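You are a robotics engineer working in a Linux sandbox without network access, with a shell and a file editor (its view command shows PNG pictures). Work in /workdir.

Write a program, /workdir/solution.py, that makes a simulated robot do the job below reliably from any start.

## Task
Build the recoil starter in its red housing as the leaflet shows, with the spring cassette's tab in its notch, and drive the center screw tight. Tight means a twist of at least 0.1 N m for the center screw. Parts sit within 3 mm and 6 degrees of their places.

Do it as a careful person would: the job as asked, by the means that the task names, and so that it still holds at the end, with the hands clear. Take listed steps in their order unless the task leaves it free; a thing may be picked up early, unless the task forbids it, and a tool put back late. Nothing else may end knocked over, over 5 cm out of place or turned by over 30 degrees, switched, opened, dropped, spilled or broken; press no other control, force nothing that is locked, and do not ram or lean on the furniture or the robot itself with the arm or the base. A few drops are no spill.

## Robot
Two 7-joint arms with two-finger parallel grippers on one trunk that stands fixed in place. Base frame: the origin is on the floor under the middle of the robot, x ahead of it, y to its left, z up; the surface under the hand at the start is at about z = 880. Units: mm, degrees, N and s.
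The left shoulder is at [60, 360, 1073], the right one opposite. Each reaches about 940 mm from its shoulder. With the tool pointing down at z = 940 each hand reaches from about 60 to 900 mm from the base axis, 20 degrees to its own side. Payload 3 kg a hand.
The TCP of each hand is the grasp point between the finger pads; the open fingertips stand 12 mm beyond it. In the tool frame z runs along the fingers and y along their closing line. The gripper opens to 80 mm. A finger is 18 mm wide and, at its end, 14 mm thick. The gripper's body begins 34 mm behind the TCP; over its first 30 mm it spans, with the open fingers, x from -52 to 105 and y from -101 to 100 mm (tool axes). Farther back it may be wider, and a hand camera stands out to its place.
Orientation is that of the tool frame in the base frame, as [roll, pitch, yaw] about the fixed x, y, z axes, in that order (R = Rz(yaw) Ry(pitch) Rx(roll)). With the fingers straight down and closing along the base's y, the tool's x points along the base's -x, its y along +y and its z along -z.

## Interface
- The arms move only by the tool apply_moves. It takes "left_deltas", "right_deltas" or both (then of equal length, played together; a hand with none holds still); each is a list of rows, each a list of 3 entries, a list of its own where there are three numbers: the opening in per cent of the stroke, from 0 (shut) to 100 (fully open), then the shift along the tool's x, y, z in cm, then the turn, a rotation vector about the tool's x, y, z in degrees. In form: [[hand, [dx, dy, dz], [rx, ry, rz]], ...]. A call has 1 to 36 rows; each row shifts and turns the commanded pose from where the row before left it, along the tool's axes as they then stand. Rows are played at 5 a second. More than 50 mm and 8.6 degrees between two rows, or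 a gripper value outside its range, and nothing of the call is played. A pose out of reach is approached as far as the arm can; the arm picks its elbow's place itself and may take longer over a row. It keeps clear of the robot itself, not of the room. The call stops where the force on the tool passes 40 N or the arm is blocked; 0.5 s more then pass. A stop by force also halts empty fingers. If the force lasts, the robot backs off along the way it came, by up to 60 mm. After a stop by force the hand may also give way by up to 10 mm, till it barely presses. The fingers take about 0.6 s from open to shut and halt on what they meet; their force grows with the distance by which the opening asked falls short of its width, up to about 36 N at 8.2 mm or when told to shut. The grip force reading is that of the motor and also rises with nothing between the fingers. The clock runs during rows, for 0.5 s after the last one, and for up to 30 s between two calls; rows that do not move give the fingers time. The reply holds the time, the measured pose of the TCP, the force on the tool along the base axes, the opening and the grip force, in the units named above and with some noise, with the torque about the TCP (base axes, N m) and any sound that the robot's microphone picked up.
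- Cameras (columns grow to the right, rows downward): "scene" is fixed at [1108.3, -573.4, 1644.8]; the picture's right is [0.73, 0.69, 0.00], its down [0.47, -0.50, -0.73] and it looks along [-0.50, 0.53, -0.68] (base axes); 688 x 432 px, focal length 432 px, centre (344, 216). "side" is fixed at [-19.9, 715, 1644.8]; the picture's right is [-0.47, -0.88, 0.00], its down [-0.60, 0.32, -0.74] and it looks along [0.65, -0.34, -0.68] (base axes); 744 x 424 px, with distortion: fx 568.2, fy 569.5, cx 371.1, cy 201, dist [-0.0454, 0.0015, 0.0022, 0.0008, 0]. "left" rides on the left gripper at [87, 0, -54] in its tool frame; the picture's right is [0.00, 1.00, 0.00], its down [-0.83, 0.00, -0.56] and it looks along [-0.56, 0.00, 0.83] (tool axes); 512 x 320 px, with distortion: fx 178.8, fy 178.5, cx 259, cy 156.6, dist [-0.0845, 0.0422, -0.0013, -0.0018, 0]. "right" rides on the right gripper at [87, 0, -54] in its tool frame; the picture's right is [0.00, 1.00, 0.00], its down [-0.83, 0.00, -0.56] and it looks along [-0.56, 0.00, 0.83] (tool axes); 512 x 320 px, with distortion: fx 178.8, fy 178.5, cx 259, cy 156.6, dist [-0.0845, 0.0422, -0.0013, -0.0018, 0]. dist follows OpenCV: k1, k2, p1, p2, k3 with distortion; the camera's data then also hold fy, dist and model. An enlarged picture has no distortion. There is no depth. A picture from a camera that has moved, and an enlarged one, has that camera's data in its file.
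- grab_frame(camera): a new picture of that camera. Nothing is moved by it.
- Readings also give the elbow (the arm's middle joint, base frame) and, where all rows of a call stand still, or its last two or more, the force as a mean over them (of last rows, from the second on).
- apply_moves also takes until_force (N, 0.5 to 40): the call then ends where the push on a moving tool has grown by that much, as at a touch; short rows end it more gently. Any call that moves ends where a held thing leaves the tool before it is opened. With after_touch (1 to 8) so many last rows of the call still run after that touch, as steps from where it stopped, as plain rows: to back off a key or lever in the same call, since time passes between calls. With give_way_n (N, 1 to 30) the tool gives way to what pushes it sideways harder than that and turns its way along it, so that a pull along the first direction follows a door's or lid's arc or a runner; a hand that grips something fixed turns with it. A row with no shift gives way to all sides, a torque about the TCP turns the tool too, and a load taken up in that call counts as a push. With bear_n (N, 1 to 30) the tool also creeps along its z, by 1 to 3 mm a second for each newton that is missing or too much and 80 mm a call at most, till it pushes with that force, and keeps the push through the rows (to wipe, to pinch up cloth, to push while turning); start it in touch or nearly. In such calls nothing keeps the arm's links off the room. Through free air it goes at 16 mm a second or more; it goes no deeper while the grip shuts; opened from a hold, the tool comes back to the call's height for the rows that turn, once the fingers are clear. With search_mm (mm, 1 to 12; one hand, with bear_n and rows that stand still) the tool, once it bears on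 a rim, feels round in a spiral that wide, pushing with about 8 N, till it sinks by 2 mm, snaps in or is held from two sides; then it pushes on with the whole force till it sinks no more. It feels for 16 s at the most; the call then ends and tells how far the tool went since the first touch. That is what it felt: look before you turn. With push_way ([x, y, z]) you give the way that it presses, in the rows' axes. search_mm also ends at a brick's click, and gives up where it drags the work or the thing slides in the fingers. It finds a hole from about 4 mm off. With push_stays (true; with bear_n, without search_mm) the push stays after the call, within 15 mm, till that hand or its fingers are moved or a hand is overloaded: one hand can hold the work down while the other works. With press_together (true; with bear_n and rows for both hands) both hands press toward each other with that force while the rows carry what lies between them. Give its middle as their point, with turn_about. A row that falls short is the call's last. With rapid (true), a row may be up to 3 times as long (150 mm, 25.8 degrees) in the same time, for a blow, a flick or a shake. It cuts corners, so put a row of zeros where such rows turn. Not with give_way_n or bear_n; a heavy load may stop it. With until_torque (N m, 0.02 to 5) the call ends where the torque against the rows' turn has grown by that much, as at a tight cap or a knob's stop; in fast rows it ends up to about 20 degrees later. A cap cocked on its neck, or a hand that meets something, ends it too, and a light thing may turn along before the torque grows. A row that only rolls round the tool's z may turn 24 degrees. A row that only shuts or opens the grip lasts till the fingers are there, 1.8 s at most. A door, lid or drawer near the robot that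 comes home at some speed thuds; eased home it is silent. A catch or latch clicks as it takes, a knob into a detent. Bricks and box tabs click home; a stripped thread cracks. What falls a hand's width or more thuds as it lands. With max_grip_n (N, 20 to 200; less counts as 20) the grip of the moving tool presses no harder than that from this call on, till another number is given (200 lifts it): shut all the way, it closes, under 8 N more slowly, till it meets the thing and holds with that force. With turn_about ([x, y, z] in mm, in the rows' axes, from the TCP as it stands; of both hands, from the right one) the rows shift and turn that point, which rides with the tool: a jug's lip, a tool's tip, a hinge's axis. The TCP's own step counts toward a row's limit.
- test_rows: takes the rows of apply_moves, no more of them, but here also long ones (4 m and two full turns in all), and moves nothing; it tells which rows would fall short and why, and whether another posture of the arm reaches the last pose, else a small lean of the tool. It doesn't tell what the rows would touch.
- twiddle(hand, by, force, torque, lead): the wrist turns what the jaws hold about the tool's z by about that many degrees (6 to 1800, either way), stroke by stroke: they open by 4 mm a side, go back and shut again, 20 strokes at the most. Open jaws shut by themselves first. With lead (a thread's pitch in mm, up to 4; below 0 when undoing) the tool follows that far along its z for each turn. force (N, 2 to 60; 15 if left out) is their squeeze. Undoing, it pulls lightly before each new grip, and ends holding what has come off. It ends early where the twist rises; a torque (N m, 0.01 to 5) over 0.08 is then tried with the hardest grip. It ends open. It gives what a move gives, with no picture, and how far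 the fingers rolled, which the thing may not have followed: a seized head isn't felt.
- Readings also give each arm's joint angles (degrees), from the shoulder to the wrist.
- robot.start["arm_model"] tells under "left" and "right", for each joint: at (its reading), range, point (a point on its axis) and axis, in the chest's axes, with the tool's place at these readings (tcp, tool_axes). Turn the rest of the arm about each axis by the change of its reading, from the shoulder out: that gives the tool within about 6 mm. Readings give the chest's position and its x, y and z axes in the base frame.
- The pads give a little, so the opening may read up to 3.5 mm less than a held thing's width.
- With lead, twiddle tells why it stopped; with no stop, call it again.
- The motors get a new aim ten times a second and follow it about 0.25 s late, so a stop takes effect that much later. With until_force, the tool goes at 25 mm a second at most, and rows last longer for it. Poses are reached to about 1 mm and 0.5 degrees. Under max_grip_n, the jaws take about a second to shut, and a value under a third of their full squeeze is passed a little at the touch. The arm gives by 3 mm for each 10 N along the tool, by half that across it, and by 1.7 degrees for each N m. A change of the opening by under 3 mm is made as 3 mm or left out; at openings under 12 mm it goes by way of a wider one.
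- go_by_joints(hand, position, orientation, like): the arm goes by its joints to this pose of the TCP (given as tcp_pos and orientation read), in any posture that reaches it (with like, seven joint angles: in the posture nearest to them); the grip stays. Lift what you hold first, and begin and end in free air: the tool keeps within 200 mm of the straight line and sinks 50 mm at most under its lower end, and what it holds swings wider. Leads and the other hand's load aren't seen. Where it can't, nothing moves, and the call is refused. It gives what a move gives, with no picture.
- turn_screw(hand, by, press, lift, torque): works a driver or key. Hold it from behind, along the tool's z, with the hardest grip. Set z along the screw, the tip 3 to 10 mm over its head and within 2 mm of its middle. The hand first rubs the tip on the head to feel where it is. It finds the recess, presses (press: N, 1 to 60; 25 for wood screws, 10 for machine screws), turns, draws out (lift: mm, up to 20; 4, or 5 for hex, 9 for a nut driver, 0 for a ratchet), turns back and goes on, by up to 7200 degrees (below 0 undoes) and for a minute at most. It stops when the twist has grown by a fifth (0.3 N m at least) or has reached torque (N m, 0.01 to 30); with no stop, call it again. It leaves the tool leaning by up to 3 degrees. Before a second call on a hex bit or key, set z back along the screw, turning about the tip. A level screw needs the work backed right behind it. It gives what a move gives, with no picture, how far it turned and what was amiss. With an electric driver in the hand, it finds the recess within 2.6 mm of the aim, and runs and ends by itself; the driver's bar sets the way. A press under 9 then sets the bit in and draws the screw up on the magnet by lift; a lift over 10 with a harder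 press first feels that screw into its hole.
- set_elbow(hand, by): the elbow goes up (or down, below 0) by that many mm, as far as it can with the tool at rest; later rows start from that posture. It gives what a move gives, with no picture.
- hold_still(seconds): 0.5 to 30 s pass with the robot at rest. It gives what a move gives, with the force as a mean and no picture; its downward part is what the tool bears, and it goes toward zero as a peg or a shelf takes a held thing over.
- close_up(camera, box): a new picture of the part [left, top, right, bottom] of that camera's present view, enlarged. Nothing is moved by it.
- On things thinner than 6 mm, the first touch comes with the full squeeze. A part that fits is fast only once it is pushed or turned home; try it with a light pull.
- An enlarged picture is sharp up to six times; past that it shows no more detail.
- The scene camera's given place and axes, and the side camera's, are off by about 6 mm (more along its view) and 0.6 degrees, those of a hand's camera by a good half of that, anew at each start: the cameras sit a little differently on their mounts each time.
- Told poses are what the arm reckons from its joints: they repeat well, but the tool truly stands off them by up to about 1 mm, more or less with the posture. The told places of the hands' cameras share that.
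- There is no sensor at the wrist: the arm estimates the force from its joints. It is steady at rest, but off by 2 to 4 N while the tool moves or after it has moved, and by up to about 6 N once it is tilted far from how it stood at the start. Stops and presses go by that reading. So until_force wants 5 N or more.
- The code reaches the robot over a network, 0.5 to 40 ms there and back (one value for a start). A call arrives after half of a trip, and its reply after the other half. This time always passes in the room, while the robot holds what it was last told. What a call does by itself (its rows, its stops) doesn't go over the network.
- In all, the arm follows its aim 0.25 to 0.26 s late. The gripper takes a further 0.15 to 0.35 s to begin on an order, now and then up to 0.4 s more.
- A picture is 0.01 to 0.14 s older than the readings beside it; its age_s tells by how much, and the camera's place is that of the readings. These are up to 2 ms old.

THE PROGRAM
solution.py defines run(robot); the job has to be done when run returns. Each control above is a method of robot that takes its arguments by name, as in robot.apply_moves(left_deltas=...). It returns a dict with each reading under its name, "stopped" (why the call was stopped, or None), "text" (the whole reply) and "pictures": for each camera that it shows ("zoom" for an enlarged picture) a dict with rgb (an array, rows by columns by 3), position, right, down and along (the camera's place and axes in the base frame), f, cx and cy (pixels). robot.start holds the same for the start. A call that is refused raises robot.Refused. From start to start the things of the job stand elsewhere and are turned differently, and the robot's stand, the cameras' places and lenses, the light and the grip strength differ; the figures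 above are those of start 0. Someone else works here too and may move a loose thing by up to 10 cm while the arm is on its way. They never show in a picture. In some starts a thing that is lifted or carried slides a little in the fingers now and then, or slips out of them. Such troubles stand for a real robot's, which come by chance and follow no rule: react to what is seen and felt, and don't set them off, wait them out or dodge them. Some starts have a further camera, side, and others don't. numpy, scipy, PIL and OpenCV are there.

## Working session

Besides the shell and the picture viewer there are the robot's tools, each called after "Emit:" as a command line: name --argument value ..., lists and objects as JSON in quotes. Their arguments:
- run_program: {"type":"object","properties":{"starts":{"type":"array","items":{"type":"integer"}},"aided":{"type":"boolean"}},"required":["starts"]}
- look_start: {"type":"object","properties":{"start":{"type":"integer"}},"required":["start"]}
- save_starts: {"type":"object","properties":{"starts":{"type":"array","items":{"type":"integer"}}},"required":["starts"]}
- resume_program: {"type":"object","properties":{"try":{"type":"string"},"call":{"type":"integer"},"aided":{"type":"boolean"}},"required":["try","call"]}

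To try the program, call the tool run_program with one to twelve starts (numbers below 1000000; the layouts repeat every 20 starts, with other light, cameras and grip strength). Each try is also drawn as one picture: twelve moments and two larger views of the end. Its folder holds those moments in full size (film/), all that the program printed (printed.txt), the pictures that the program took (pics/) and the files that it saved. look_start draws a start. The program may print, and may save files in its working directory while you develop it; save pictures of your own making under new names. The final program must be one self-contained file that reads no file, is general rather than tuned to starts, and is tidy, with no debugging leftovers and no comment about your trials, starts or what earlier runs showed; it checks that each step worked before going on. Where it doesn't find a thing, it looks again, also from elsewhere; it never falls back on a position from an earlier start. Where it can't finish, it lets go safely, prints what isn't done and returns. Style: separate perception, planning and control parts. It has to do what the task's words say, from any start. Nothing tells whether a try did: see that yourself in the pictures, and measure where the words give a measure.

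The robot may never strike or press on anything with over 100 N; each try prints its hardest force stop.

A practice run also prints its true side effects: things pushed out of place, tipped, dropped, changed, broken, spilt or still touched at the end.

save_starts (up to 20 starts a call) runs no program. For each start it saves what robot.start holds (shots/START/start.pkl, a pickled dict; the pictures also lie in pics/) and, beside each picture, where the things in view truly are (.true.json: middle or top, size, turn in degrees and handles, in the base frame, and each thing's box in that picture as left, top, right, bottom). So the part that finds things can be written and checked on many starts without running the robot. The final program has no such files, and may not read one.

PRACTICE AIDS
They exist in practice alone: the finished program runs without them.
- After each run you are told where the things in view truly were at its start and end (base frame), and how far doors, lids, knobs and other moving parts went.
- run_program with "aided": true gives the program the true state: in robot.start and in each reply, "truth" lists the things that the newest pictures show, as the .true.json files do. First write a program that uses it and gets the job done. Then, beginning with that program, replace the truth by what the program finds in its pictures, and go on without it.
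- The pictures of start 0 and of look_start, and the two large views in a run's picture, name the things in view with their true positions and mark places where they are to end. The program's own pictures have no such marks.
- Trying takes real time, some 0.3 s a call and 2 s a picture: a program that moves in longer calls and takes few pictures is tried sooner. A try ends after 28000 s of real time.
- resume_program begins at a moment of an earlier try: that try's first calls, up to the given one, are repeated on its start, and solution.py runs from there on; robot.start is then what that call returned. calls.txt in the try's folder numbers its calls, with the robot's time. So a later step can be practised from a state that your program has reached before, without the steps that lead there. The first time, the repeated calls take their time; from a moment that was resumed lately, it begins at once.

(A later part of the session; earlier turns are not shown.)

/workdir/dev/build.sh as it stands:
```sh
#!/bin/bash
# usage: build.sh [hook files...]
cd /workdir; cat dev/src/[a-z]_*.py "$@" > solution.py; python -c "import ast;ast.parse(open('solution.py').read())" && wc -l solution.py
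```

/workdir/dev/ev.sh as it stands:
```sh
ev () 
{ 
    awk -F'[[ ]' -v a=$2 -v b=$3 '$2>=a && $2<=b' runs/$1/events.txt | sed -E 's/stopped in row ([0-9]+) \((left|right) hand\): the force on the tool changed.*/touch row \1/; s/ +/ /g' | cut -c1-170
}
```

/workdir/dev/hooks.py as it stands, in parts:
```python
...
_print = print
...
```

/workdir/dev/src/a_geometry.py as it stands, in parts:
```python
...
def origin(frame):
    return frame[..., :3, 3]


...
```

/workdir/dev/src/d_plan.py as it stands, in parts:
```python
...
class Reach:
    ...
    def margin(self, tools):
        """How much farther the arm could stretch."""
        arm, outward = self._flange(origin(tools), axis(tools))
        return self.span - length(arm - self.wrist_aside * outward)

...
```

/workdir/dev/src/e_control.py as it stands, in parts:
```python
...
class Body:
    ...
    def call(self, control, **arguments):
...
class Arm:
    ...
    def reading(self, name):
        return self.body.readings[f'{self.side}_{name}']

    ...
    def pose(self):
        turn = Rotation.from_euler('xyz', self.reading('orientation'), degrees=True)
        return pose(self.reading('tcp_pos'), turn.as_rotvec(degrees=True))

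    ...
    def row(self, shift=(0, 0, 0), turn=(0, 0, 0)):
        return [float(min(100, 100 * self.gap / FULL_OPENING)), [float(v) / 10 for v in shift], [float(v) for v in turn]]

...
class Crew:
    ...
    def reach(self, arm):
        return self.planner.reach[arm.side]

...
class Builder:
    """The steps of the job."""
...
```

Emit:
run_program --starts '[100,102,103,104]' --aided true

```text
start 100: the program ran to its end; ended at 864 s after 663 calls; force stops 12, the hardest at 58 N; side effects: none; picture: runs/027_start100/film.png
truly, at the start (base frame, mm): spring cassette middle [785.0, 268.0, 894.0], turned -35.0 degrees; rope reel middle [768.0, 162.0, 902.0], turned -70.0 degrees; starter pawl middle [772.0, -172.0, 902.0], turned -90.0 degrees; starter pawl middle [772.0, -220.0, 902.0], turned -90.0 degrees; friction collar middle [838.0, -210.0, 894.0], turned -90.0 degrees; friction plate middle [840.0, -300.0, 894.0], turned -90.0 degrees; center screw middle [768.0, -270.0, 902.0], turned -90.0 degrees; cross screwdriver middle [694.0, -248.0, 904.0], turned -90.0 degrees; starter housing middle [777.0, -1.0, 915.0], turned -90.0 degrees; starter job board middle [768.0, -20.0, 903.0], turned -90.0 degrees
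truly, at the end (base frame, mm): spring cassette middle [550.0, -4.0, 885.0], turned -172.0 degrees; rope reel middle [797.0, 164.0, 902.0], turned -71.0 degrees; starter pawl middle [795.0, -170.0, 902.0], turned -91.0 degrees; starter pawl middle [794.0, -218.0, 902.0], turned -91.0 degrees; friction collar middle [860.0, -210.0, 894.0], turned -91.0 degrees; friction plate middle [860.0, -300.0, 894.0], turned -91.0 degrees; center screw middle [789.0, -268.0, 902.0], turned -91.0 degrees; cross screwdriver middle [715.0, -245.0, 904.0], turned -91.0 degrees; starter leaflet middle [651.0, 642.0, 1013.0], turned -66.0 degrees; maple block middle [770.0, -590.0, 915.0], turned 100.0 degrees; starter job board middle [794.0, -18.0, 903.0], turned -91.0 degrees
truly, parts that move: measuring drawer slides from 0 (shut) to 352 (open) mm: 0 at the start, 0 to 0 on the way, 0 at the end; spanners drawer slides from 0 (shut) to 352 (open) mm: 0 at the start, 0 to 0 on the way, 0 at the end; tire inflator pressure dial turns from 0 (shut) to 120 (open) degrees: 0 at the start, 0 to 0 on the way, 0 at the end; tire inflator start button slides from 0 (shut) to 4 (open) mm: -0 at the start, -0 to -0 on the way, -0 at the end; locks drawer slides from 0 (shut) to 352 (open) mm: 0 at the start, 0 to 0 on the way, 0 at the end
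[135 200s] Trying again: the fingers did not get a hold on the spring cassette.
[163 240s] Trying again: apply_moves was refused: row 1 steps farther than a row can; nothing moved.
[173 252s] Trying again: the left hand met something on its way.
[175 256s] Trying again: the left hand met something on its way.
[177 259s] Trying again: the left hand met something on its way.
[182 264s] Trying again: the left hand met something on its way.
[187 268s] Trying again: the left hand met something on its way.
[192 273s] Trying again: the left hand met something on its way.
[205 288s] Trying again: the left hand met something on its way.
[210 294s] Trying again: the left hand met something on its way.
[219 304s] Trying again: the left hand met something on its way.
[232 319s] Trying again: the left hand met something on its way.
[251 352s] Trying again: the left hand met something on its way.
[262 369s] Trying again: the left hand met something on its way.
[288 410s] Trying again: the spring cassette had to be moved first.
[301 424s] Trying again: apply_moves was refused: row 1 steps farther than a row can; nothing moved.
[322 458s] Trying again: the spring cassette slipped out of the fingers.
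[387 532s] Trying again: the right hand did not get to its place.
[432 594s] Trying again: the right hand did not get to its place.
[505 679s] Trying again: the right hand did not get to its place.
[572 761s] Trying again: the right hand did not get to its place.
[647 843s] Trying again: the right hand did not get to its place.
[659 860s] STOPPED too many attempts went wrong

start 102: the program ran to its end; ended at 510 s after 355 calls; force stops 0; side effects: none; picture: runs/027_start102/film.png
truly, at the start (base frame, mm): spring cassette middle [785.0, 268.0, 894.0], turned -35.0 degrees; rope reel middle [768.0, 162.0, 902.0], turned -70.0 degrees; starter pawl middle [772.0, -172.0, 902.0], turned -90.0 degrees; starter pawl middle [772.0, -220.0, 902.0], turned -90.0 degrees; friction collar middle [838.0, -210.0, 894.0], turned -90.0 degrees; friction plate middle [840.0, -300.0, 894.0], turned -90.0 degrees; center screw middle [768.0, -270.0, 902.0], turned -90.0 degrees; cross screwdriver middle [694.0, -248.0, 904.0], turned -90.0 degrees; starter job board middle [768.0, -20.0, 903.0], turned -90.0 degrees; starter housing middle [777.0, -1.0, 915.0], turned -90.0 degrees; maple block middle [770.0, -590.0, 915.0], turned 100.0 degrees
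truly, at the end (base frame, mm): spring cassette middle [764.0, -21.0, 899.0], turned -89.0 degrees; rope reel middle [769.0, -20.0, 917.0], turned -91.0 degrees; starter pawl middle [772.0, -172.0, 902.0], turned -90.0 degrees; starter pawl middle [772.0, -220.0, 902.0], turned -90.0 degrees; friction collar middle [838.0, -210.0, 894.0], turned -90.0 degrees; friction plate middle [840.0, -300.0, 894.0], turned -90.0 degrees; center screw middle [768.0, -270.0, 902.0], turned -90.0 degrees; cross screwdriver middle [694.0, -248.0, 904.0], turned -90.0 degrees; starter leaflet middle [719.0, 631.0, 1013.0], turned -70.0 degrees; maple block middle [770.0, -590.0, 915.0], turned 100.0 degrees; starter job board middle [768.0, -20.0, 903.0], turned -90.0 degrees; starter housing middle [777.0, -1.0, 915.0], turned -90.0 degrees
truly, parts that move: measuring drawer slides from 0 (shut) to 352 (open) mm: 0 at the start, 0 to 0 on the way, 0 at the end; spanners drawer slides from 0 (shut) to 352 (open) mm: 0 at the start, 0 to 0 on the way, 0 at the end; tire inflator pressure dial turns from 0 (shut) to 120 (open) degrees: 0 at the start, 0 to 0 on the way, 0 at the end; tire inflator start button slides from 0 (shut) to 4 (open) mm: -0 at the start, -0 to -0 on the way, -0 at the end; locks drawer slides from 0 (shut) to 352 (open) mm: 0 at the start, 0 to 0 on the way, 0 at the end
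[127 197s] Trying again: the spring cassette is no longer where it was.
[156 240s] Trying again: the spring cassette had to be moved first.
[354 505s] built

start 103: the program ran to its end; ended at 480 s after 329 calls; force stops 0; side effects: none; picture: runs/027_start103/film.png
truly, at the start (base frame, mm): spring cassette middle [785.0, 268.0, 894.0], turned -35.0 degrees; rope reel middle [768.0, 162.0, 902.0], turned -70.0 degrees; starter pawl middle [772.0, -172.0, 902.0], turned -90.0 degrees; starter pawl middle [772.0, -220.0, 902.0], turned -90.0 degrees; friction collar middle [838.0, -210.0, 894.0], turned -90.0 degrees; friction plate middle [840.0, -300.0, 894.0], turned -90.0 degrees; center screw middle [768.0, -270.0, 902.0], turned -90.0 degrees; starter housing middle [777.0, -1.0, 915.0], turned -90.0 degrees; starter job board middle [768.0, -20.0, 903.0], turned -90.0 degrees; cross screwdriver middle [694.0, -248.0, 904.0], turned -90.0 degrees; tire inflator pressure dial middle [922.0, 5.0, 940.0], turned to 0.0 degrees (shut 0.0, open 120.0); starter leaflet middle [636.0, 622.0, 1013.0], turned -59.0 degrees
truly, at the end (base frame, mm): spring cassette middle [763.0, -20.0, 899.0], turned -89.0 degrees; rope reel middle [777.0, 32.0, 942.0], turned -80.0 degrees; starter pawl middle [772.0, -172.0, 902.0], turned -90.0 degrees; starter pawl middle [772.0, -220.0, 902.0], turned -90.0 degrees; friction collar middle [838.0, -210.0, 894.0], turned -90.0 degrees; friction plate middle [840.0, -300.0, 894.0], turned -90.0 degrees; center screw middle [768.0, -270.0, 902.0], turned -90.0 degrees; cross screwdriver middle [694.0, -248.0, 904.0], turned -90.0 degrees; starter leaflet middle [636.0, 622.0, 1013.0], turned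 -59.0 degrees; maple block middle [770.0, -590.0, 915.0], turned 100.0 degrees; starter job board middle [768.0, -20.0, 903.0], turned -90.0 degrees; starter housing middle [777.0, -1.0, 915.0], turned -90.0 degrees
truly, parts that move: tire inflator pressure dial turns from 0 (shut) to 120 (open) degrees: 0 at the start, 0 to 0 on the way, 0 at the end; measuring drawer slides from 0 (shut) to 352 (open) mm: 0 at the start, 0 to 0 on the way, 0 at the end; spanners drawer slides from 0 (shut) to 352 (open) mm: 0 at the start, 0 to 0 on the way, 0 at the end; tire inflator start button slides from 0 (shut) to 4 (open) mm: -0 at the start, -0 to -0 on the way, -0 at the end; locks drawer slides from 0 (shut) to 352 (open) mm: 0 at the start, 0 to 0 on the way, 0 at the end
[113 178s] Trying again: the fingers did not get a hold on the spring cassette.
[288 420s] Trying again: the rope reel is no longer where it was.
[328 477s] STOPPED the rope reel is nowhere to be seen

start 104: the program ran to its end; ended at 483 s after 327 calls; force stops 0; side effects: none; picture: runs/027_start104/film.png
truly, at the start (base frame, mm): spring cassette middle [785.0, 268.0, 894.0], turned -35.0 degrees; rope reel middle [768.0, 162.0, 902.0], turned -70.0 degrees; starter pawl middle [772.0, -172.0, 902.0], turned -90.0 degrees; starter pawl middle [772.0, -220.0, 902.0], turned -90.0 degrees; friction collar middle [838.0, -210.0, 894.0], turned -90.0 degrees; friction plate middle [840.0, -300.0, 894.0], turned -90.0 degrees; center screw middle [768.0, -270.0, 902.0], turned -90.0 degrees; cross screwdriver middle [694.0, -248.0, 904.0], turned -90.0 degrees; starter job board middle [768.0, -20.0, 903.0], turned -90.0 degrees; starter housing middle [777.0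, -1.0, 915.0], turned -90.0 degrees
truly, at the end (base frame, mm): spring cassette middle [765.0, -18.0, 899.0], turned -92.0 degrees; rope reel middle [770.0, -18.0, 917.0], turned -91.0 degrees; starter pawl middle [773.0, -170.0, 902.0], turned -90.0 degrees; starter pawl middle [773.0, -218.0, 902.0], turned -90.0 degrees; friction collar middle [839.0, -208.0, 894.0], turned -90.0 degrees; friction plate middle [841.0, -298.0, 894.0], turned -90.0 degrees; center screw middle [769.0, -268.0, 902.0], turned -90.0 degrees; cross screwdriver middle [695.0, -246.0, 904.0], turned -90.0 degrees; starter leaflet middle [703.0, 628.0, 1013.0], turned -78.0 degrees; maple block middle [770.0, -590.0, 915.0], turned 100.0 degrees; starter job board middle [769.0, -18.0, 903.0], turned -90.0 degrees; starter housing middle [778.0, 1.0, 915.0], turned -90.0 degrees
truly, parts that move: measuring drawer slides from 0 (shut) to 352 (open) mm: 0 at the start, 0 to 0 on the way, 0 at the end; spanners drawer slides from 0 (shut) to 352 (open) mm: 0 at the start, 0 to 0 on the way, 0 at the end; tire inflator pressure dial turns from 0 (shut) to 120 (open) degrees: 0 at the start, 0 to 0 on the way, 0 at the end; tire inflator start button slides from 0 (shut) to 4 (open) mm: -0 at the start, -0 to -0 on the way, -0 at the end; locks drawer slides from 0 (shut) to 352 (open) mm: 0 at the start, 0 to 0 on the way, 0 at the end
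[110 167s] Trying again: the spring cassette slipped out of the fingers.
[154 230s] Trying again: the fingers did not get a hold on the spring cassette.
[164 255s] Trying again: the spring cassette is no longer where it was.
[326 478s] built
```

```bash
cd /workdir; . dev/ev.sh; ev 027_start100 90 177 | grep -v "guess\|track.*identify\|stops so far: [0-9]*, the hardest at [0-9]* N'\]" | cut -c1-200 | sed 's/spring cassette/C/'
```

```text
[91 137s] DROPPED C [([779.0, 13.0, 903.0], -88.0, 7)]
[91 137s] PRINT Trying again: (dropped on purpose).
[97 142s] #36 identify C examine sup 0.67 [784.8, 13.5, 896.5, -0.0, -0.1, 1.3] d [ -5.7 1. 6.1 -0.1 -0. 126.4] 1.4s
[97 142s] DELIVERY C ('right', 56, [-2.7, -2.7, 17.2, -67.1, 162.0, 2.9], 'cost', 16.0, 'goal', [767.8, -19.4, 894.0, -0.1, 0.1, -0.1], 'twist', np.float64(
[101 154s] #37 track C close_on sup 0.70 [782.8, 11.4, 896.5, -0.7, 1.7, -2.6] d [-2. -2.1 -0. -0.7 1.8 -3.9] 0.1s
[107 160s] settled [-0.4 -0.4 -0.3] [0.1 0.2 0.1]
[110 165s] grip 53.8
[111 166s] TAKEN C right [ 26. 63. 2. 41. 0. 73. -16.] tilt 2.0
[116 170s] DROPPED C [([770.0, 15.0, 903.0], -87.0, 7)]
[116 170s] PRINT Trying again: (dropped on purpose).
[123 180s] #40 identify C examine sup 0.65 [775.5, 16.0, 897.4, -0.0, 0.0, 1.5] d [ -3. 1.1 3.9 0. 0. 104.5] 1.4s
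[123 180s] DELIVERY C ('right', 56, [-1.9, -3.3, 17.2, -87.8, 152.1, 3.8], 'cost', 16.4, 'goal', [767.8, -19.4, 894.0, -0.1, 0.1, -0.1], 'twist', np.float64
[127 191s] #41 track C close_on sup 0.71 [774.2, 15.5, 896.2, -3.3, -1.6, -2.5] d [-1.4 -0.5 -1.2 -3.3 -1.6 -4. ] 0.1s
[133 197s] settled [-0.3 -0.1 0. ] [ 0.1 -0.2 0.2]
[134 199s] ! apply_moves ["touch row 7
[135 200s] PRINT Trying again: the fingers did not get a hold on the C.
[141 211s] #44 identify C examine sup 0.68 [775.5, 16.2, 896.5, 0.0, -0.1, 0.6] d [ 0. 0.1 -0.8 0. -0.1 -0.8] 1.4s
[141 211s] DELIVERY C ('right', 56, [-1.9, -3.3, 17.2, -87.8, 152.1, 3.8], 'cost', 21.0, 'goal', [767.8, -19.4, 894.0, -0.1, 0.1, -0.1], 'twist', np.float64
[145 221s] #45 track C close_on sup 0.72 [773.5, 15.5, 896.2, -1.3, 0.6, -1.6] d [-2.1 -0.7 -0.3 -1.3 0.6 -2.2] 0.1s
[151 227s] settled [-0.3 -0.3 0.3] [-0. 0.1 0. ]
[154 231s] grip 54.7
[155 233s] TAKEN C right [ 27. 59. -0. 48. 2. 70. -32.] tilt 1.0
[160 238s] DROPPED C [([741.0, 80.0, 911.0], -81.0, 36)]
[160 238s] PRINT Trying again: (dropped on purpose).
[162 240s] ! apply_moves ['right hand out of reach, approached as far as the arm can: row 1 (row 1: joint 4 at its end (1 is at the shoulder); short by 15.0 ']
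[163 240s] ! apply_moves ['right hand out of reach, approached as far as the arm can: row 1 (row 1: joint 4 at its end (1 is at the shoulder); short by 8.0 m']
[163 240s] PRINT Trying again: apply_moves was refused: row 1 steps farther than a row can; nothing moved.
[164 242s] ! apply_moves ['left hand out of reach, approached as far as the arm can: row 5 (row 5: the arm would meet the other arm; short by 17.0 mm and 1.0']
[165 243s] ! apply_moves ['left hand out of reach, approached as far as the arm can: row 1 (row 1: the arm would meet the other arm; short by 10.0 mm and 1.0']
[167 244s] ! apply_moves ['left hand out of reach, approached as far as the arm can: row 1 (row 1: the arm would meet the other arm; short by 21.0 mm and 5.0']
[168 245s] ! apply_moves ['left hand out of reach, approached as far as the arm can: row 1 (row 1: the arm would meet the other arm; short by 10.0 mm and 2.0']
[171 246s] #48 identify C examine sup 0.66 [664.9, 252.6, 914.0, -33.9, -117.2, 19.3] d [ 0.3 1.2 -1.1 -1.7 -0.8 -1. ] 1.3s
[172 250s] ! apply_moves ['left hand out of reach, approached as far as the arm can: row 5 (row 5: the arm would meet the other arm; short by 10.0 mm and 1.0', 'stops so 
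[173 252s] PRINT Trying again: the left hand met something on its way.
[174 254s] ! apply_moves ['stops so far: 2, the hardest at 54 N', 'stopped in row 3 (left hand): the force on the tool passed its limit at 53 N (the readings are from aft
[175 256s] PRINT Trying again: the left hand met something on its way.
[176 257s] ! apply_moves ['stops so far: 3, the hardest at 54 N', 'stopped in row 4 (left hand): the force on the tool passed its limit at 43 N (the readings are from aft
[177 259s] PRINT Trying again: the left hand met something on its way.
```

```bash
cd /workdir; cat > /tmp/x.py <<'E'

def _run(robot):
    b = Builder(robot); arm = b.crew.arms['right']; R = b.crew.reach(arm)
    def show(tag, r):
        _print(tag, origin(arm.pose), 'margin', R.margin(arm.pose).round(1), np.round(arm.reading('joint angles')), r['time_s'], r['stopped'], [l for l in r['text'].split('\n') if 'reach' in l])
    def rows(n, d, t=(0,0,0)):
        return b.crew.body.call('apply_moves', right_deltas=[arm.row(np.array(d, float) @ arm.pose[:3,:3], t)] * n)
    show('out', rows(20, (30, 0, 0)))
    show('still', rows(2, (0, 0, 0)))
    show('back5', rows(1, (-5, 0, 0)))
    show('back30', rows(3, (-10, 0, 0)))
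    show('back30', rows(3, (-10, 0, 0)))
    show('side', rows(20, (0, 20, 0)))
    show('back30', rows(3, (-10, 0, 0)))
E
dev/build.sh dev/hooks.py /tmp/x.py
```

```text
2063 solution.py
```

Emit:
run_program --starts '[100]' --aided true

```text
start 100: the program ran to its end; ended at 11 s after 7 calls; force stops 0; side effects: none; picture: runs/028_start100/film.png
truly, at the start (base frame, mm): spring cassette middle [785.0, 268.0, 894.0], turned -35.0 degrees; rope reel middle [768.0, 162.0, 902.0], turned -70.0 degrees; starter pawl middle [772.0, -172.0, 902.0], turned -90.0 degrees; starter pawl middle [772.0, -220.0, 902.0], turned -90.0 degrees; friction collar middle [838.0, -210.0, 894.0], turned -90.0 degrees; friction plate middle [840.0, -300.0, 894.0], turned -90.0 degrees; center screw middle [768.0, -270.0, 902.0], turned -90.0 degrees; cross screwdriver middle [694.0, -248.0, 904.0], turned -90.0 degrees; starter housing middle [777.0, -1.0, 915.0], turned -90.0 degrees; starter job board middle [768.0, -20.0, 903.0], turned -90.0 degrees
truly, at the end (base frame, mm): spring cassette middle [785.0, 268.0, 894.0], turned -35.0 degrees; rope reel middle [768.0, 162.0, 902.0], turned -70.0 degrees; starter pawl middle [772.0, -172.0, 902.0], turned -90.0 degrees; starter pawl middle [772.0, -220.0, 902.0], turned -90.0 degrees; friction collar middle [838.0, -210.0, 894.0], turned -90.0 degrees; friction plate middle [840.0, -300.0, 894.0], turned -90.0 degrees; center screw middle [768.0, -270.0, 902.0], turned -90.0 degrees; starter housing middle [777.0, -1.0, 915.0], turned -90.0 degrees; starter job board middle [768.0, -20.0, 903.0], turned -90.0 degrees; cross screwdriver middle [694.0, -248.0, 904.0], turned -90.0 degrees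; tire inflator pressure dial middle [922.0, 5.0, 940.0], turned to 0.0 degrees (shut 0.0, open 120.0); tire inflator air chuck middle [990.0, -130.0, 1022.0], turned -90.0 degrees; tire inflator start button middle [929.0, -50.0, 928.0], slid to -0.0 (shut 0.0, open 4.0); tire inflator middle [988.0, -50.0, 961.0], turned -90.0 degrees
truly, parts that move: arbor press lever turns from 0 (shut) to 110 (open) degrees: -0 at the start, -0 to -0 on the way, -0 at the end; tire inflator start button slides from 0 (shut) to 4 (open) mm: -0 at the start, -0 to -0 on the way, -0 at the end; tire inflator pressure dial turns from 0 (shut) to 120 (open) degrees: 0 at the start, 0 to 0 on the way, 0 at the end
out [ 777.8 -306.  1210.5] margin -0.2 [  4.  46.   2.  28.  -2. 106.   5.] 3.1 None ['right hand out of reach, approached as far as the arm can: row 11 (row 11: the arm is stretched; short by 3.0 mm and 0.0 degrees)']
still [ 777.5 -306.1 1210.5] margin 0.0 [  4.  46.   2.  28.  -2. 106.   5.] 4.0 None []
back5 [ 772.2 -306.1 1210.1] margin 4.9 [  3.  40.   3.  39.  -2. 101.   5.] 4.8 None []
back30 [ 742.1 -305.4 1210.1] margin 31.0 [ 2. 27.  3. 60. -2. 93.  5.] 6.1 None []
back30 [ 712.4 -305.4 1210.2] margin 56.4 [ 2. 19.  3. 73. -1. 88.  5.] 7.2 None []
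side [ 712.   -54.6 1210.8] margin -0.2 [ 23.  46.   7.  28.  -6. 106.  26.] 10.3 None ['right hand out of reach, approached as far as the arm can: row 13 (row 13: the arm is stretched; short by 9.0 mm and 0.0 degrees)']
back30 [ 681.9  -55.1 1210.1] margin 23.7 [21. 30.  8. 56. -4. 94. 28.] 11.4 None []
```

```bash
cd /workdir; wc -l dev/src/*.py; cat dev/src/a_geometry.py dev/src/b_models.py
```

```text
  251 dev/src/a_geometry.py
  247 dev/src/b_models.py
  366 dev/src/c_vision.py
  502 dev/src/d_plan.py
  613 dev/src/e_control.py
 1979 total
"""Builds the recoil starter in its housing and drives the center screw tight.

The file has five parts: geometry, the models of the parts and of the hand,
perception, planning and control.  Units are mm, degrees, N and N m; a pose is
a 4 x 4 matrix, in the base frame unless its name says otherwise.
"""
import itertools
from contextlib import suppress
from dataclasses import dataclass, field, replace
from functools import cache, partial, reduce

import cv2
import numpy as np
from scipy.spatial.transform import Rotation

# ---------------------------------------------------------------------------
# Geometry
# ---------------------------------------------------------------------------

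X, Y, UP = np.eye(3)
inverse = np.linalg.inv


def length(vectors):
    return np.sqrt(np.einsum('...i,...i', vectors, vectors))


def unit(vectors):
    return vectors / (length(vectors)[..., None] + 1e-12)


def wrapped(angle, middle=0.0):
    """The same angle, within half a turn of the middle."""
    return (angle - middle + 180) % 360 - 180 + middle


def heading(angle):
    """The level unit vector, or vectors, at this azimuth."""
    angle = np.radians(angle)
    return np.stack([np.cos(angle), np.sin(angle), 0 * angle], -1)


def azimuth(vector):
    return np.degrees(np.arctan2(vector[..., 1], vector[..., 0]))


def angle_between(a, b):
    return np.degrees(np.arccos(np.clip(np.sum(unit(a) * unit(b), -1), -1, 1)))


def pose(position=(0, 0, 0), turn=(0, 0, 0)):
    """The pose, or poses, with this position and rotation vector."""
    position, turn = np.broadcast_arrays(np.asarray(position, float), np.asarray(turn, float))
    result = np.tile(np.eye(4), position.shape[:-1] + (1, 1))
    result[..., :3, :3] = Rotation.from_rotvec(np.radians(turn)).as_matrix()
    result[..., :3, 3] = position
    return result


def spun(angle):
    """A turn, or turns, about z."""
    return pose(turn=np.multiply.outer(angle, UP))


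def origin(frame):
    return frame[..., :3, 3]


def axis(frame):
    return frame[..., :3, 2]


def turn_of(frame):
    return Rotation.from_matrix(frame[..., :3, :3]).as_rotvec(degrees=True)


def tilt_of(frame):
    return angle_between(axis(frame), UP)


def placed(frame, points):
    """Points given in a frame, in the frame's parent."""
    return np.asarray(points) @ np.swapaxes(frame[..., :3, :3], -1, -2) + origin(frame)[..., None, :]


def point_in(frame, point):
    return frame[..., :3, :3] @ np.asarray(point, float) + origin(frame)


def shifted(frame, shift):
    return pose(shift) @ frame


def moved_to(frame, position):
    return shifted(frame, np.asarray(position, float) - origin(frame))


def turned(frame, turn, pivot):
    """The frame after a turn, given in its parent's axes, about the pivot."""
    return pose(pivot, turn) @ shifted(frame, -np.asarray(pivot, float))


def swing(start, end):
    """The shortest rotation vector that takes one direction to another."""
    return unit(np.cross(start, end) + 1e-9 * X) * angle_between(start, end)[..., None]


def levelled(frame, pivot=(0, 0, 0)):
    """The frame set upright about one of its own points."""
    return turned(frame, swing(axis(frame), UP), point_in(frame, pivot))


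def difference(a, b):
    """The distance and the angle between two poses."""
    return length(origin(a) - origin(b)), length(turn_of(inverse(a) @ b))


def pointing_down(position, yaw=0.0, lean=0.0):
    """A tool pose; at yaw 0 the camera is on the -x side, and a lean lowers the camera."""
    return pose(position, np.multiply.outer(yaw, UP)) @ pose(turn=(180 - lean) * Y)


class Solid:
    """An outline in the xy plane, drawn out along z from low to high."""

    def __init__(self, low, high, centre, reach):
        self.low, self.high, self.centre, self.reach = low, high, np.asarray(centre, float), reach

    def inset(self, xy):
        """How far inside the outline the points lie."""
        raise NotImplementedError

    def depth(self, points):
        """How far inside the solid the points lie; below 0 outside."""
        z = points[..., 2]
        return np.minimum(self.inset(points[..., :2]), np.minimum(z - self.low, self.high - z))

    def hides(self, points, eye):
        """Which of the points the solid hides from the eye."""
        rays = eye - points
        climb = np.where(np.abs(rays[:, 2]) < 1e-6, 1e-6, rays[:, 2])
        slab = np.sort(([self.low, self.high] - points[:, 2:]) / climb[:, None], axis=1)
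        run = length(rays[:, :2]) + 1e-6
        nearest = np.sum((self.centre - points[:, :2]) * rays[:, :2], axis=1) / run ** 2
        enter = np.maximum(np.maximum(slab[:, 0], nearest - self.reach / run), 0)
        leave = np.minimum(np.minimum(slab[:, 1], nearest + self.reach / run), 1)
        shares = np.linspace(enter, leave, 20, axis=1)[..., None]
        return (enter < leave) & (self.depth(points[:, None] + shares * rays[:, None]).max(1) > 0.1)


class Round(Solid):
    """A cylinder, or with a bore a tube."""

    def __init__(self, radius, low, high, bore=0.0, centre=(0, 0)):
        super().__init__(low, high, centre, radius)
        self.radius, self.bore = radius, bore

    def inset(self, xy):
        away = length(xy - self.centre)
        return np.minimum(self.radius - away, away - self.bore) if self.bore else self.radius - away


class Prism(Solid):
    """A convex prism with its corners in order, either way round."""

    def __init__(self, corners, low, high):
        self.corners = np.array(corners, float)
        centre = self.corners.mean(0)
        super().__init__(low, high, centre, length(self.corners - centre).max())
        sides = np.roll(self.corners, -1, 0) - self.corners
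        self.normals = unit(sides[:, ::-1] * [1, -1])
        self.normals *= np.sign(np.sum((self.corners - centre) * self.normals, 1))[:, None]

    def inset(self, xy):
        return reduce(np.minimum, (corner @ normal - xy @ normal for corner, normal in zip(self.corners, self.normals)))


def box(x, y, z):
    """A prism from its spans along the three axes."""
    return Prism([(x[0], y[0]), (x[1], y[0]), (x[1], y[1]), (x[0], y[1])], *z)


def circle(radius, z, count, faces=(1, 1), centre=(0, 0), arc=(0, 360)):
    """Edge samples on a circle.

    A sample is its point, its tangent and the normals of the two faces that
    meet there.  The faces are given as: outward (1), inward (-1) or no wall
    (0), and upward (1) or downward (-1).
    """
    outward = heading(arc[0] + (np.arange(count) + 0.5) / count * (arc[1] - arc[0]))
    points = outward * radius + [*centre, z]
    return np.stack([points, np.cross(UP, outward), faces[0] * outward, faces[1] * UP + 0 * outward], 1)


def line(start, end, count, first=UP, second=UP):
    """Edge samples on a straight edge between faces with these normals."""
    start, end = np.array(start, float), np.array(end, float)
    points = start + (np.arange(count)[:, None] + 1) / (count + 1) * (end - start)
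    return np.stack(np.broadcast_arrays(points, unit(end - start), first, second), 1)


def outline(prism, z, side, spacing, sides=None):
    """Edge samples round a prism's upper (1) or lower (-1) face."""
    ends = np.roll(prism.corners, -1, 0)
    return np.vstack([line([*prism.corners[k], z], [*ends[k], z],
                           max(1, round(length(ends[k] - prism.corners[k]) / spacing)),
                           [*prism.normals[k], 0], side * UP)
                      for k in sides or range(len(ends))])


def upright(prism, corner, count):
    """Edge samples along one corner of a prism."""
    xy = prism.corners[corner]
    return line([*xy, prism.low], [*xy, prism.high], count,
                [*prism.normals[corner - 1], 0], [*prism.normals[corner], 0])


class Shape:
    """A rigid thing: its solids, its sharp edges and the cylinders whose flanks show."""

    def __init__(self, solids, edges=(), flanks=()):
        self.solids, self.flanks = solids, flanks
        self.edges = np.vstack([np.zeros((0, 4, 3)), *edges])
        lows = np.min([[*(s.centre - s.reach), s.low] for s in solids], 0)
        highs = np.max([[*(s.centre + s.reach), s.high] for s in solids], 0)
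        cloud = np.random.default_rng(0).uniform(lows, highs, (20000, 3))
        depths = self.depth(cloud)
        self.core, self.hull = cloud[depths > 0.5][:30], cloud[(depths > -0.3) & (depths < 0.3)][:500]
        self.middle = (self.hull.min(0) + self.hull.max(0)) / 2
        self.radius = length(self.hull - self.middle).max()

    def depth(self, points):
        return np.max([solid.depth(points) for solid in self.solids], 0)

    def hides(self, points, eye):
        return np.any([solid.hides(points, eye) for solid in self.solids], 0)

    def contours(self, eyes, stride=1):
        """For each eye: points and tangents of all contours, and which of them face it."""
        edges = self.edges[::stride]
        points, tangents = (np.broadcast_to(edges[:, k], (len(eyes), len(edges), 3)) for k in (0, 1))
        facing = np.maximum(*(eyes @ edges[:, k].T - np.sum(edges[:, 0] * edges[:, k], 1) for k in (2, 3))) > 1
        pieces = [(points, tangents, facing)]
        for solid, count in self.flanks:
            away = eyes[:, :2] - solid.centre
            spread = np.degrees(np.arccos(np.minimum(solid.radius / length(away), 1)))
            heights = np.linspace(solid.low, solid.high, max(1, count // stride) + 2)[1:-1, None] * UP
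            for sign in (-1, 1):
                flank = (heading(azimuth(away) + sign * spread) * solid.radius + [*solid.centre, 0])[:, None] + heights
                pieces.append((flank, UP + 0 * flank, (spread[:, None] + 0 * flank[..., 0]) > 60))
        return tuple(np.concatenate(piece, 1) for piece in zip(*pieces))


# ---------------------------------------------------------------------------
# Models of the hand and of the parts
# ---------------------------------------------------------------------------

FINGERTIP = 12.0
FULL_OPENING = 80.0
FINGER_AXES = pose(turn=np.full(3, 120 / np.sqrt(3)))  # has its z along the tool's x


def finger_shape(opening):
    """Both fingers at an opening, as the hand camera sees them, in FINGER_AXES."""
    solids, edges = [], []
    for side in (-1, 1):
        def at(x, outward, z):
            return side * (opening / 2 + outward), z, x

        for corners in ([(0, -5.3), (0, 9.8), (14.2, 9.8), (14.2, -5.3)], [(8.2, -5.3), (15, -5.3), (36, -34), (20, -34)]):
            solids.append(Prism([at(0, *corner)[:2] for corner in corners], -8.6, 8.6))
        for start, end, count in (((8.7, 9.39, -5.37), (8.7, 9.39, 8), 12),
                                  ((8.7, 14.32, -5.37), (8.7, 14.28, 8), 8),
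                                  ((8.7, 2, 9.67), (8.7, 13, 9.89), 10),
                                  ((8.7, 1.5, -5.37), (8.7, 7.5, -5.37), 6),
                                  ((8.7, 8.01, -5.37), (-8.7, 8.01, -5.37), 10),
                                  ((-8.7, 1, -5.39), (-8.7, 7, -5.47), 8)):
            edges.append(line(at(*start), at(*end), count))
    return Shape(solids, edges)


def lattice(*values):
    return np.array(list(itertools.product(*values)), float)


def finger_points(opening):
    """Points all over both fingers, in the tool frame."""
    layers = [(7, 0, 12, FINGERTIP), *((8.7, 0, 14, z) for z in (10, 5, 0, -5)),
              (9.4, 9, 19, -10), (10, 11, 24, -15), (10.5, 14, 29, -21), (11, 18, 34, -28)]
    one = np.vstack([lattice(np.linspace(-half, half, 5), np.linspace(inner, outer, 3), (z,))
                     for half, inner, outer, z in layers]) + Y * opening / 2
    return np.vstack([one, one * [1, -1, 1]])


PALM = Shape([box((-52, 52), (-100, 100), (-95, -34)), box((52, 105), (-30, 30), (-80, -38)), Round(60, -220, -95)])
PALM_POINTS = np.vstack([lattice(np.linspace(-52, 52, 7), np.linspace(-100, 100, 11), (-34,)),
                         lattice((70, 88, 105), (-30, 0, 30), (-40,)),
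                         lattice((-55, 0, 55), (-100, -50, 0, 50, 100), (-64,)),
                         lattice((-60, 0, 60), (-60, 0, 60), (-110, -160, -210))])


EARS = {angle: heading(angle)[:2] * 81.9 for angle in (0, 120, 240)}
PULL_HANDLE = heading(60) * 105 + heading(150) * np.linspace(-25, 25, 9)[:, None] + 20 * UP


def housing_shape():
    """The origin is under the post, on the board; the notch faces -x."""
    post = Round(7.9, 5, 47)
    pull = Prism((heading(60) * [[98], [113], [113], [98]] + heading(150) * [[-35], [-35], [35], [35]])[:, :2], 5, 32)
    solids = [Round(74.9, 0, 5), Round(74.9, 5, 33.9, 71.2), Round(32.5, 5, 8.85, 28.6), post, Round(5, 46, 51.8), pull]
    edges = [circle(74.9, 33.9, 60), circle(71.2, 33.9, 60, (-1, 1)), circle(4.3, 52.15, 16), circle(3.05, 52.15, 12, (-1, 1)),
             circle(28.56, 8.85, 24, (-1, 1), arc=(-165, 165)), circle(32.5, 8.85, 24, arc=(-165, 165))]
    for angle, centre in EARS.items():
        solids += [Round(9.9, 30, 33.75, centre=centre), Round(3.5, 0, 38, centre=centre)]
        edges.append(circle(9.9, 33.75, 14, centre=centre, arc=(angle - 100, angle + 100)))
    for angle in range(0, 360, 15):
        edges += [line(*(heading(angle + side) * [[41.96], [64.91]] + 5.45 * UP), 2) for side in (-3.24, 3.24)]
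        edges += [circle(radius, 5.45, 1, (0, 1), arc=(angle - 1, angle + 1)) for radius in (41.96, 64.91)]
    return Shape(solids, edges, [(post, 8)])


def cassette_shape():
    """The tab points along -x."""
    case, tab = Round(27.9, 0, 9.4, 8.6), box((-37.7, -26), (-4.55, 4.55), (0, 8.8))
    edges = [circle(27.87, 9.7, 40), circle(27.87, 0, 30, (1, -1)), circle(25.16, 10.1, 50, (0, 1)),
             circle(10.07, 10.1, 20, (0, 1)), outline(tab, 8.8, 1, 1.2, (0, 2, 3)), upright(tab, 0, 3), upright(tab, 3, 3)]
    return Shape([case, tab], edges, [(case, 4)])


PAWL_HOLE = np.array([8.16, 18.92])


def reel_shape():
    ribs = [box(side * np.array(x), side * np.array(y), (22.75, 26.8))
            for side in (-1, 1) for x, y in (((-1, 9.2), (-26.8, -24.6)), ((7, 12), (-13.3, -11.1)))]
    solids = [Round(57.9, 0, 13.3, 8.3), Round(28.9, 13.3, 22.75, 8.3), *ribs]
    edges = [circle(57.9, 13.3, 80), circle(28.9, 22.75, 40), circle(8.32, 22.75, 20, (-1, 1))]
    return Shape(solids, edges + [circle(3.64, 22.75, 20, (-1, 1), side * PAWL_HOLE) for side in (-1, 1)])


def collar_shape():
    tube = Round(11.44, 0, 9.3, 8.59)
    edges = [circle(10.94, 9.67, 32), circle(9.13, 9.67, 28, (-1, 1)), circle(11.44, 0.3, 32, (1, -1)), circle(8.59, 0.3, 24, (-1, -1))]
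    return Shape([tube], edges, [(tube, 6)])


def pawl_shape(with_pin):
    """The origin is where the pin leaves the body; the blade points along x."""
    heel, pin = Round(4.6, 0, 9.05), Round(3.5, -6.75, 0)
    blade = Prism([(0, -4.6), (24.95, -4.35), (19, 3.5), (0, 4.6)], 0, 9.05)
    edges = [upright(blade, 1, 6), upright(blade, 2, 4)]
    for z, side in ((0, -1), (9.05, 1)):
        edges += [circle(4.6, z, 10, (1, side), arc=(90, 270)), outline(blade, z, side, 1.9, (0, 1, 2))]
    if with_pin:
        return Shape([heel, blade, pin], edges + [circle(3.5, -6.75, 14, (1, -1))], [(heel, 6), (pin, 6)])
    return Shape([heel, blade], edges, [(heel, 6)])


def plate_shape():
    hub = Round(12.9, 2.3, 10.6, 3.9)
    edges = [circle(26.9, 2, 60), circle(26.9, 0, 30, (0, -1)), circle(12.9, 10.9, 36), circle(3.95, 10.9, 16, (-1, 1))]
    return Shape([Round(26.9, 0, 2), hub], edges, [(hub, 4)])


def screw_shape(with_shank):
    """The origin is at the tip."""
    head, shank = Round(5.38, 13.7, 17.3), Round(3, 0, 13.7)
    edges = [circle(4.39, 17.8, 24), circle(5.38, 13.7, 24, (1, -1))]
    if with_shank:
        return Shape([head, shank], edges + [circle(3, 0.4, 14, (1, -1))], [(head, 4), (shank, 10)])
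    return Shape([head], edges, [(head, 4)])


def driver_shape():
    """The origin is at the tip; z runs up the shaft."""
    flanks = [(Round(2.9, 4, 14.7), 10), (Round(2.7, 14.7, 100), 16), (Round(12.5, 106, 124), 8),
              (Round(15.3, 138, 146), 2), (Round(16.1, 156, 194), 14)]
    solids = [Round(2.4, 0.8, 100), Round(11.8, 101, 205), Round(15.3, 140, 200)]
    edges = [circle(1, 0.6, 6, (1, -1)), circle(2.6, 14.75, 8, (1, 0)), circle(12.1, 125.6, 20, (1, 0)), circle(15.9, 191.3, 24, (1, 0))]
    return Shape(solids, edges, flanks)


# The board that the housing is pegged to, with its rack and the screwdriver's rails, in the housing's frame.
JOB_BOARD = Shape([box((-112, 112), (-345, 345), (-9, 0)), box((-18.5, 18.5), (-270.5, -129.5), (0, 13)),
                   box((-94, -91), (-204, -133), (0, 4.5)), box((-57, -54), (-204, -133), (0, 4.5))])
# A hand also keeps from under the housing's ears, and from beyond the board's ends, where tall things may stand.
KEEP_OUT = Shape([*(Round(10, 0, 34, centre=centre) for centre in EARS.values()),
                  *(box((-200, 200), span, (20, 400)) for span in ((405, 600), (-600, -405)))])
# What is pushed about on the reel must not get over the gap round it.
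REEL_GAP = Shape([Round(72, 5, 60, 56)])


# Colours are judged against the fingers' white, by the logarithms of red over
# green, of green over blue and of green itself.

def red(redness, yellowness, lightness):
    return redness > 0.45


def green(redness, yellowness, lightness):
    return (redness < -0.15) & (yellowness > 0.12)


def yellow(redness, yellowness, lightness):
    return (yellowness > 0.27 + 1.05 * redness) & (redness > -0.06) & (redness < 0.5)


def grey(redness, yellowness, lightness):
    return (np.abs(redness) < 0.13) & (np.abs(yellowness) < 0.16)


def black(redness, yellowness, lightness):
    return grey(redness, yellowness, lightness) & (lightness < -0.55)


def silver(redness, yellowness, lightness):
    return grey(redness, yellowness, lightness) & (lightness > -0.6)


def ivory(redness, yellowness, lightness):
    return (redness > -0.03) & (redness < 0.16) & (yellowness > -0.02) & (yellowness < 0.22) & (lightness > -0.75)


def steel(redness, yellowness, lightness):
    return (np.abs(redness) < 0.16) & (yellowness < 0.16)


def bright_steel(redness, yellowness, lightness):
    """Counts more, the lighter and bluer it is than black plastic."""
    return steel(redness, yellowness, lightness) * np.exp(np.minimum(lightness - 3 * yellowness, 0))


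def handle_colours(*tones):
    return green(*tones) | grey(*tones)


@dataclass(eq=False)
class Jaw:
    """A way to pinch a part."""
    point: tuple        # between the pads
    direction: tuple    # of closing; None is any across the part's axis
    width: float
    lean: float = 180   # how far the tool may lean from that axis
    cost: float = 0     # if it holds less well than another


@dataclass(eq=False)
class Part:
    """A kind of thing, and what the program knows about it."""
    name: str
    shape: Shape
    colour: object
    period: float        # it is the same after this turn about z; 0 if it is round
    rests: list          # its own directions that may point up when it lies about
    jaws: list = ()
    entry: float = 0     # how far it slides in its fit until it is seated
    standing: Shape = None  # what shows of it when it stands upright, if that needs a hole
    mark: tuple = None   # colour, middle and radius of the patch by which it is spotted from afar

    def __post_init__(self):
        self.mark = self.mark or (self.colour, self.shape.middle, self.shape.radius)

    @property
    def small(self):
        return self.shape.radius < 20

    @property
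    def bare_rests(self):
        """The rests that need no hole."""
        return self.rests[1:] if self.standing else self.rests

    def at_rest(self, frame):
        """What shows of the part when it rests in this pose."""
        return self.standing if self.standing and tilt_of(frame) < 10 else self.shape


HOUSING = Part('housing', housing_shape(), red, 360, [UP], mark=(red, (0, 0, 20), 75))
CASSETTE = Part('spring cassette', cassette_shape(), steel, 360, [UP, -UP],
                [Jaw((0, 0, 8), None, 56), Jaw((0, 0, 1.5), None, 56, cost=4)], 47, mark=(bright_steel, (0, 0, 8), 25))
REEL = Part('rope reel', reel_shape(), black, 180, [UP], [Jaw((0, 0, 20.5), None, 57.8)], 37)
COLLAR = Part('friction collar', collar_shape(), ivory, 0, [UP, X],
              [Jaw((0, 0, 8), None, 22.9), Jaw((10, 0, 4.8), UP, 9.6)], 14)
PAWL = Part('pawl', pawl_shape(True), yellow, 360, [UP, Y, -Y, -UP],
            [Jaw((10.2, -2.1, 7), heading(-10), 30, 30), Jaw((14, 0, 4.5), UP, 9.1), Jaw((0, 0, -4.5), None, 7),
             Jaw((14, 0, 8), Y, 8.6, cost=8)], 8,
            pawl_shape(False), mark=(yellow, (9, 0, 4), 10))
PLATE = Part('friction plate', plate_shape(), yellow, 0, [UP, -UP],
             [Jaw((0, 0, 9), None, 25.8), Jaw((0, 0, 1), None, 53.8, cost=4)], 4)
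SCREW = Part('center screw', screw_shape(True), silver, 0, [UP, X + 0.17 * UP, -UP],
             [Jaw((0, 0, 16), None, 10.8), Jaw((0, 0, 4), None, 6)], 8, screw_shape(False), mark=(silver, (0, 0, 15), 6))
DRIVER = Part('screwdriver', driver_shape(), handle_colours, 0, [X + 0.05 * UP], [Jaw((0, 0, 168), None, 32.5)],
              mark=(green, (0, 0, 113), 12))

DRIVING_JAW = Jaw((0, 0, 168), None, 32.5, 50)

PLATE_TOP = 10.9
HEAD_UNDERSIDE, HEAD_TOP = 13.7, 17.8
PITCH = 1.0
```

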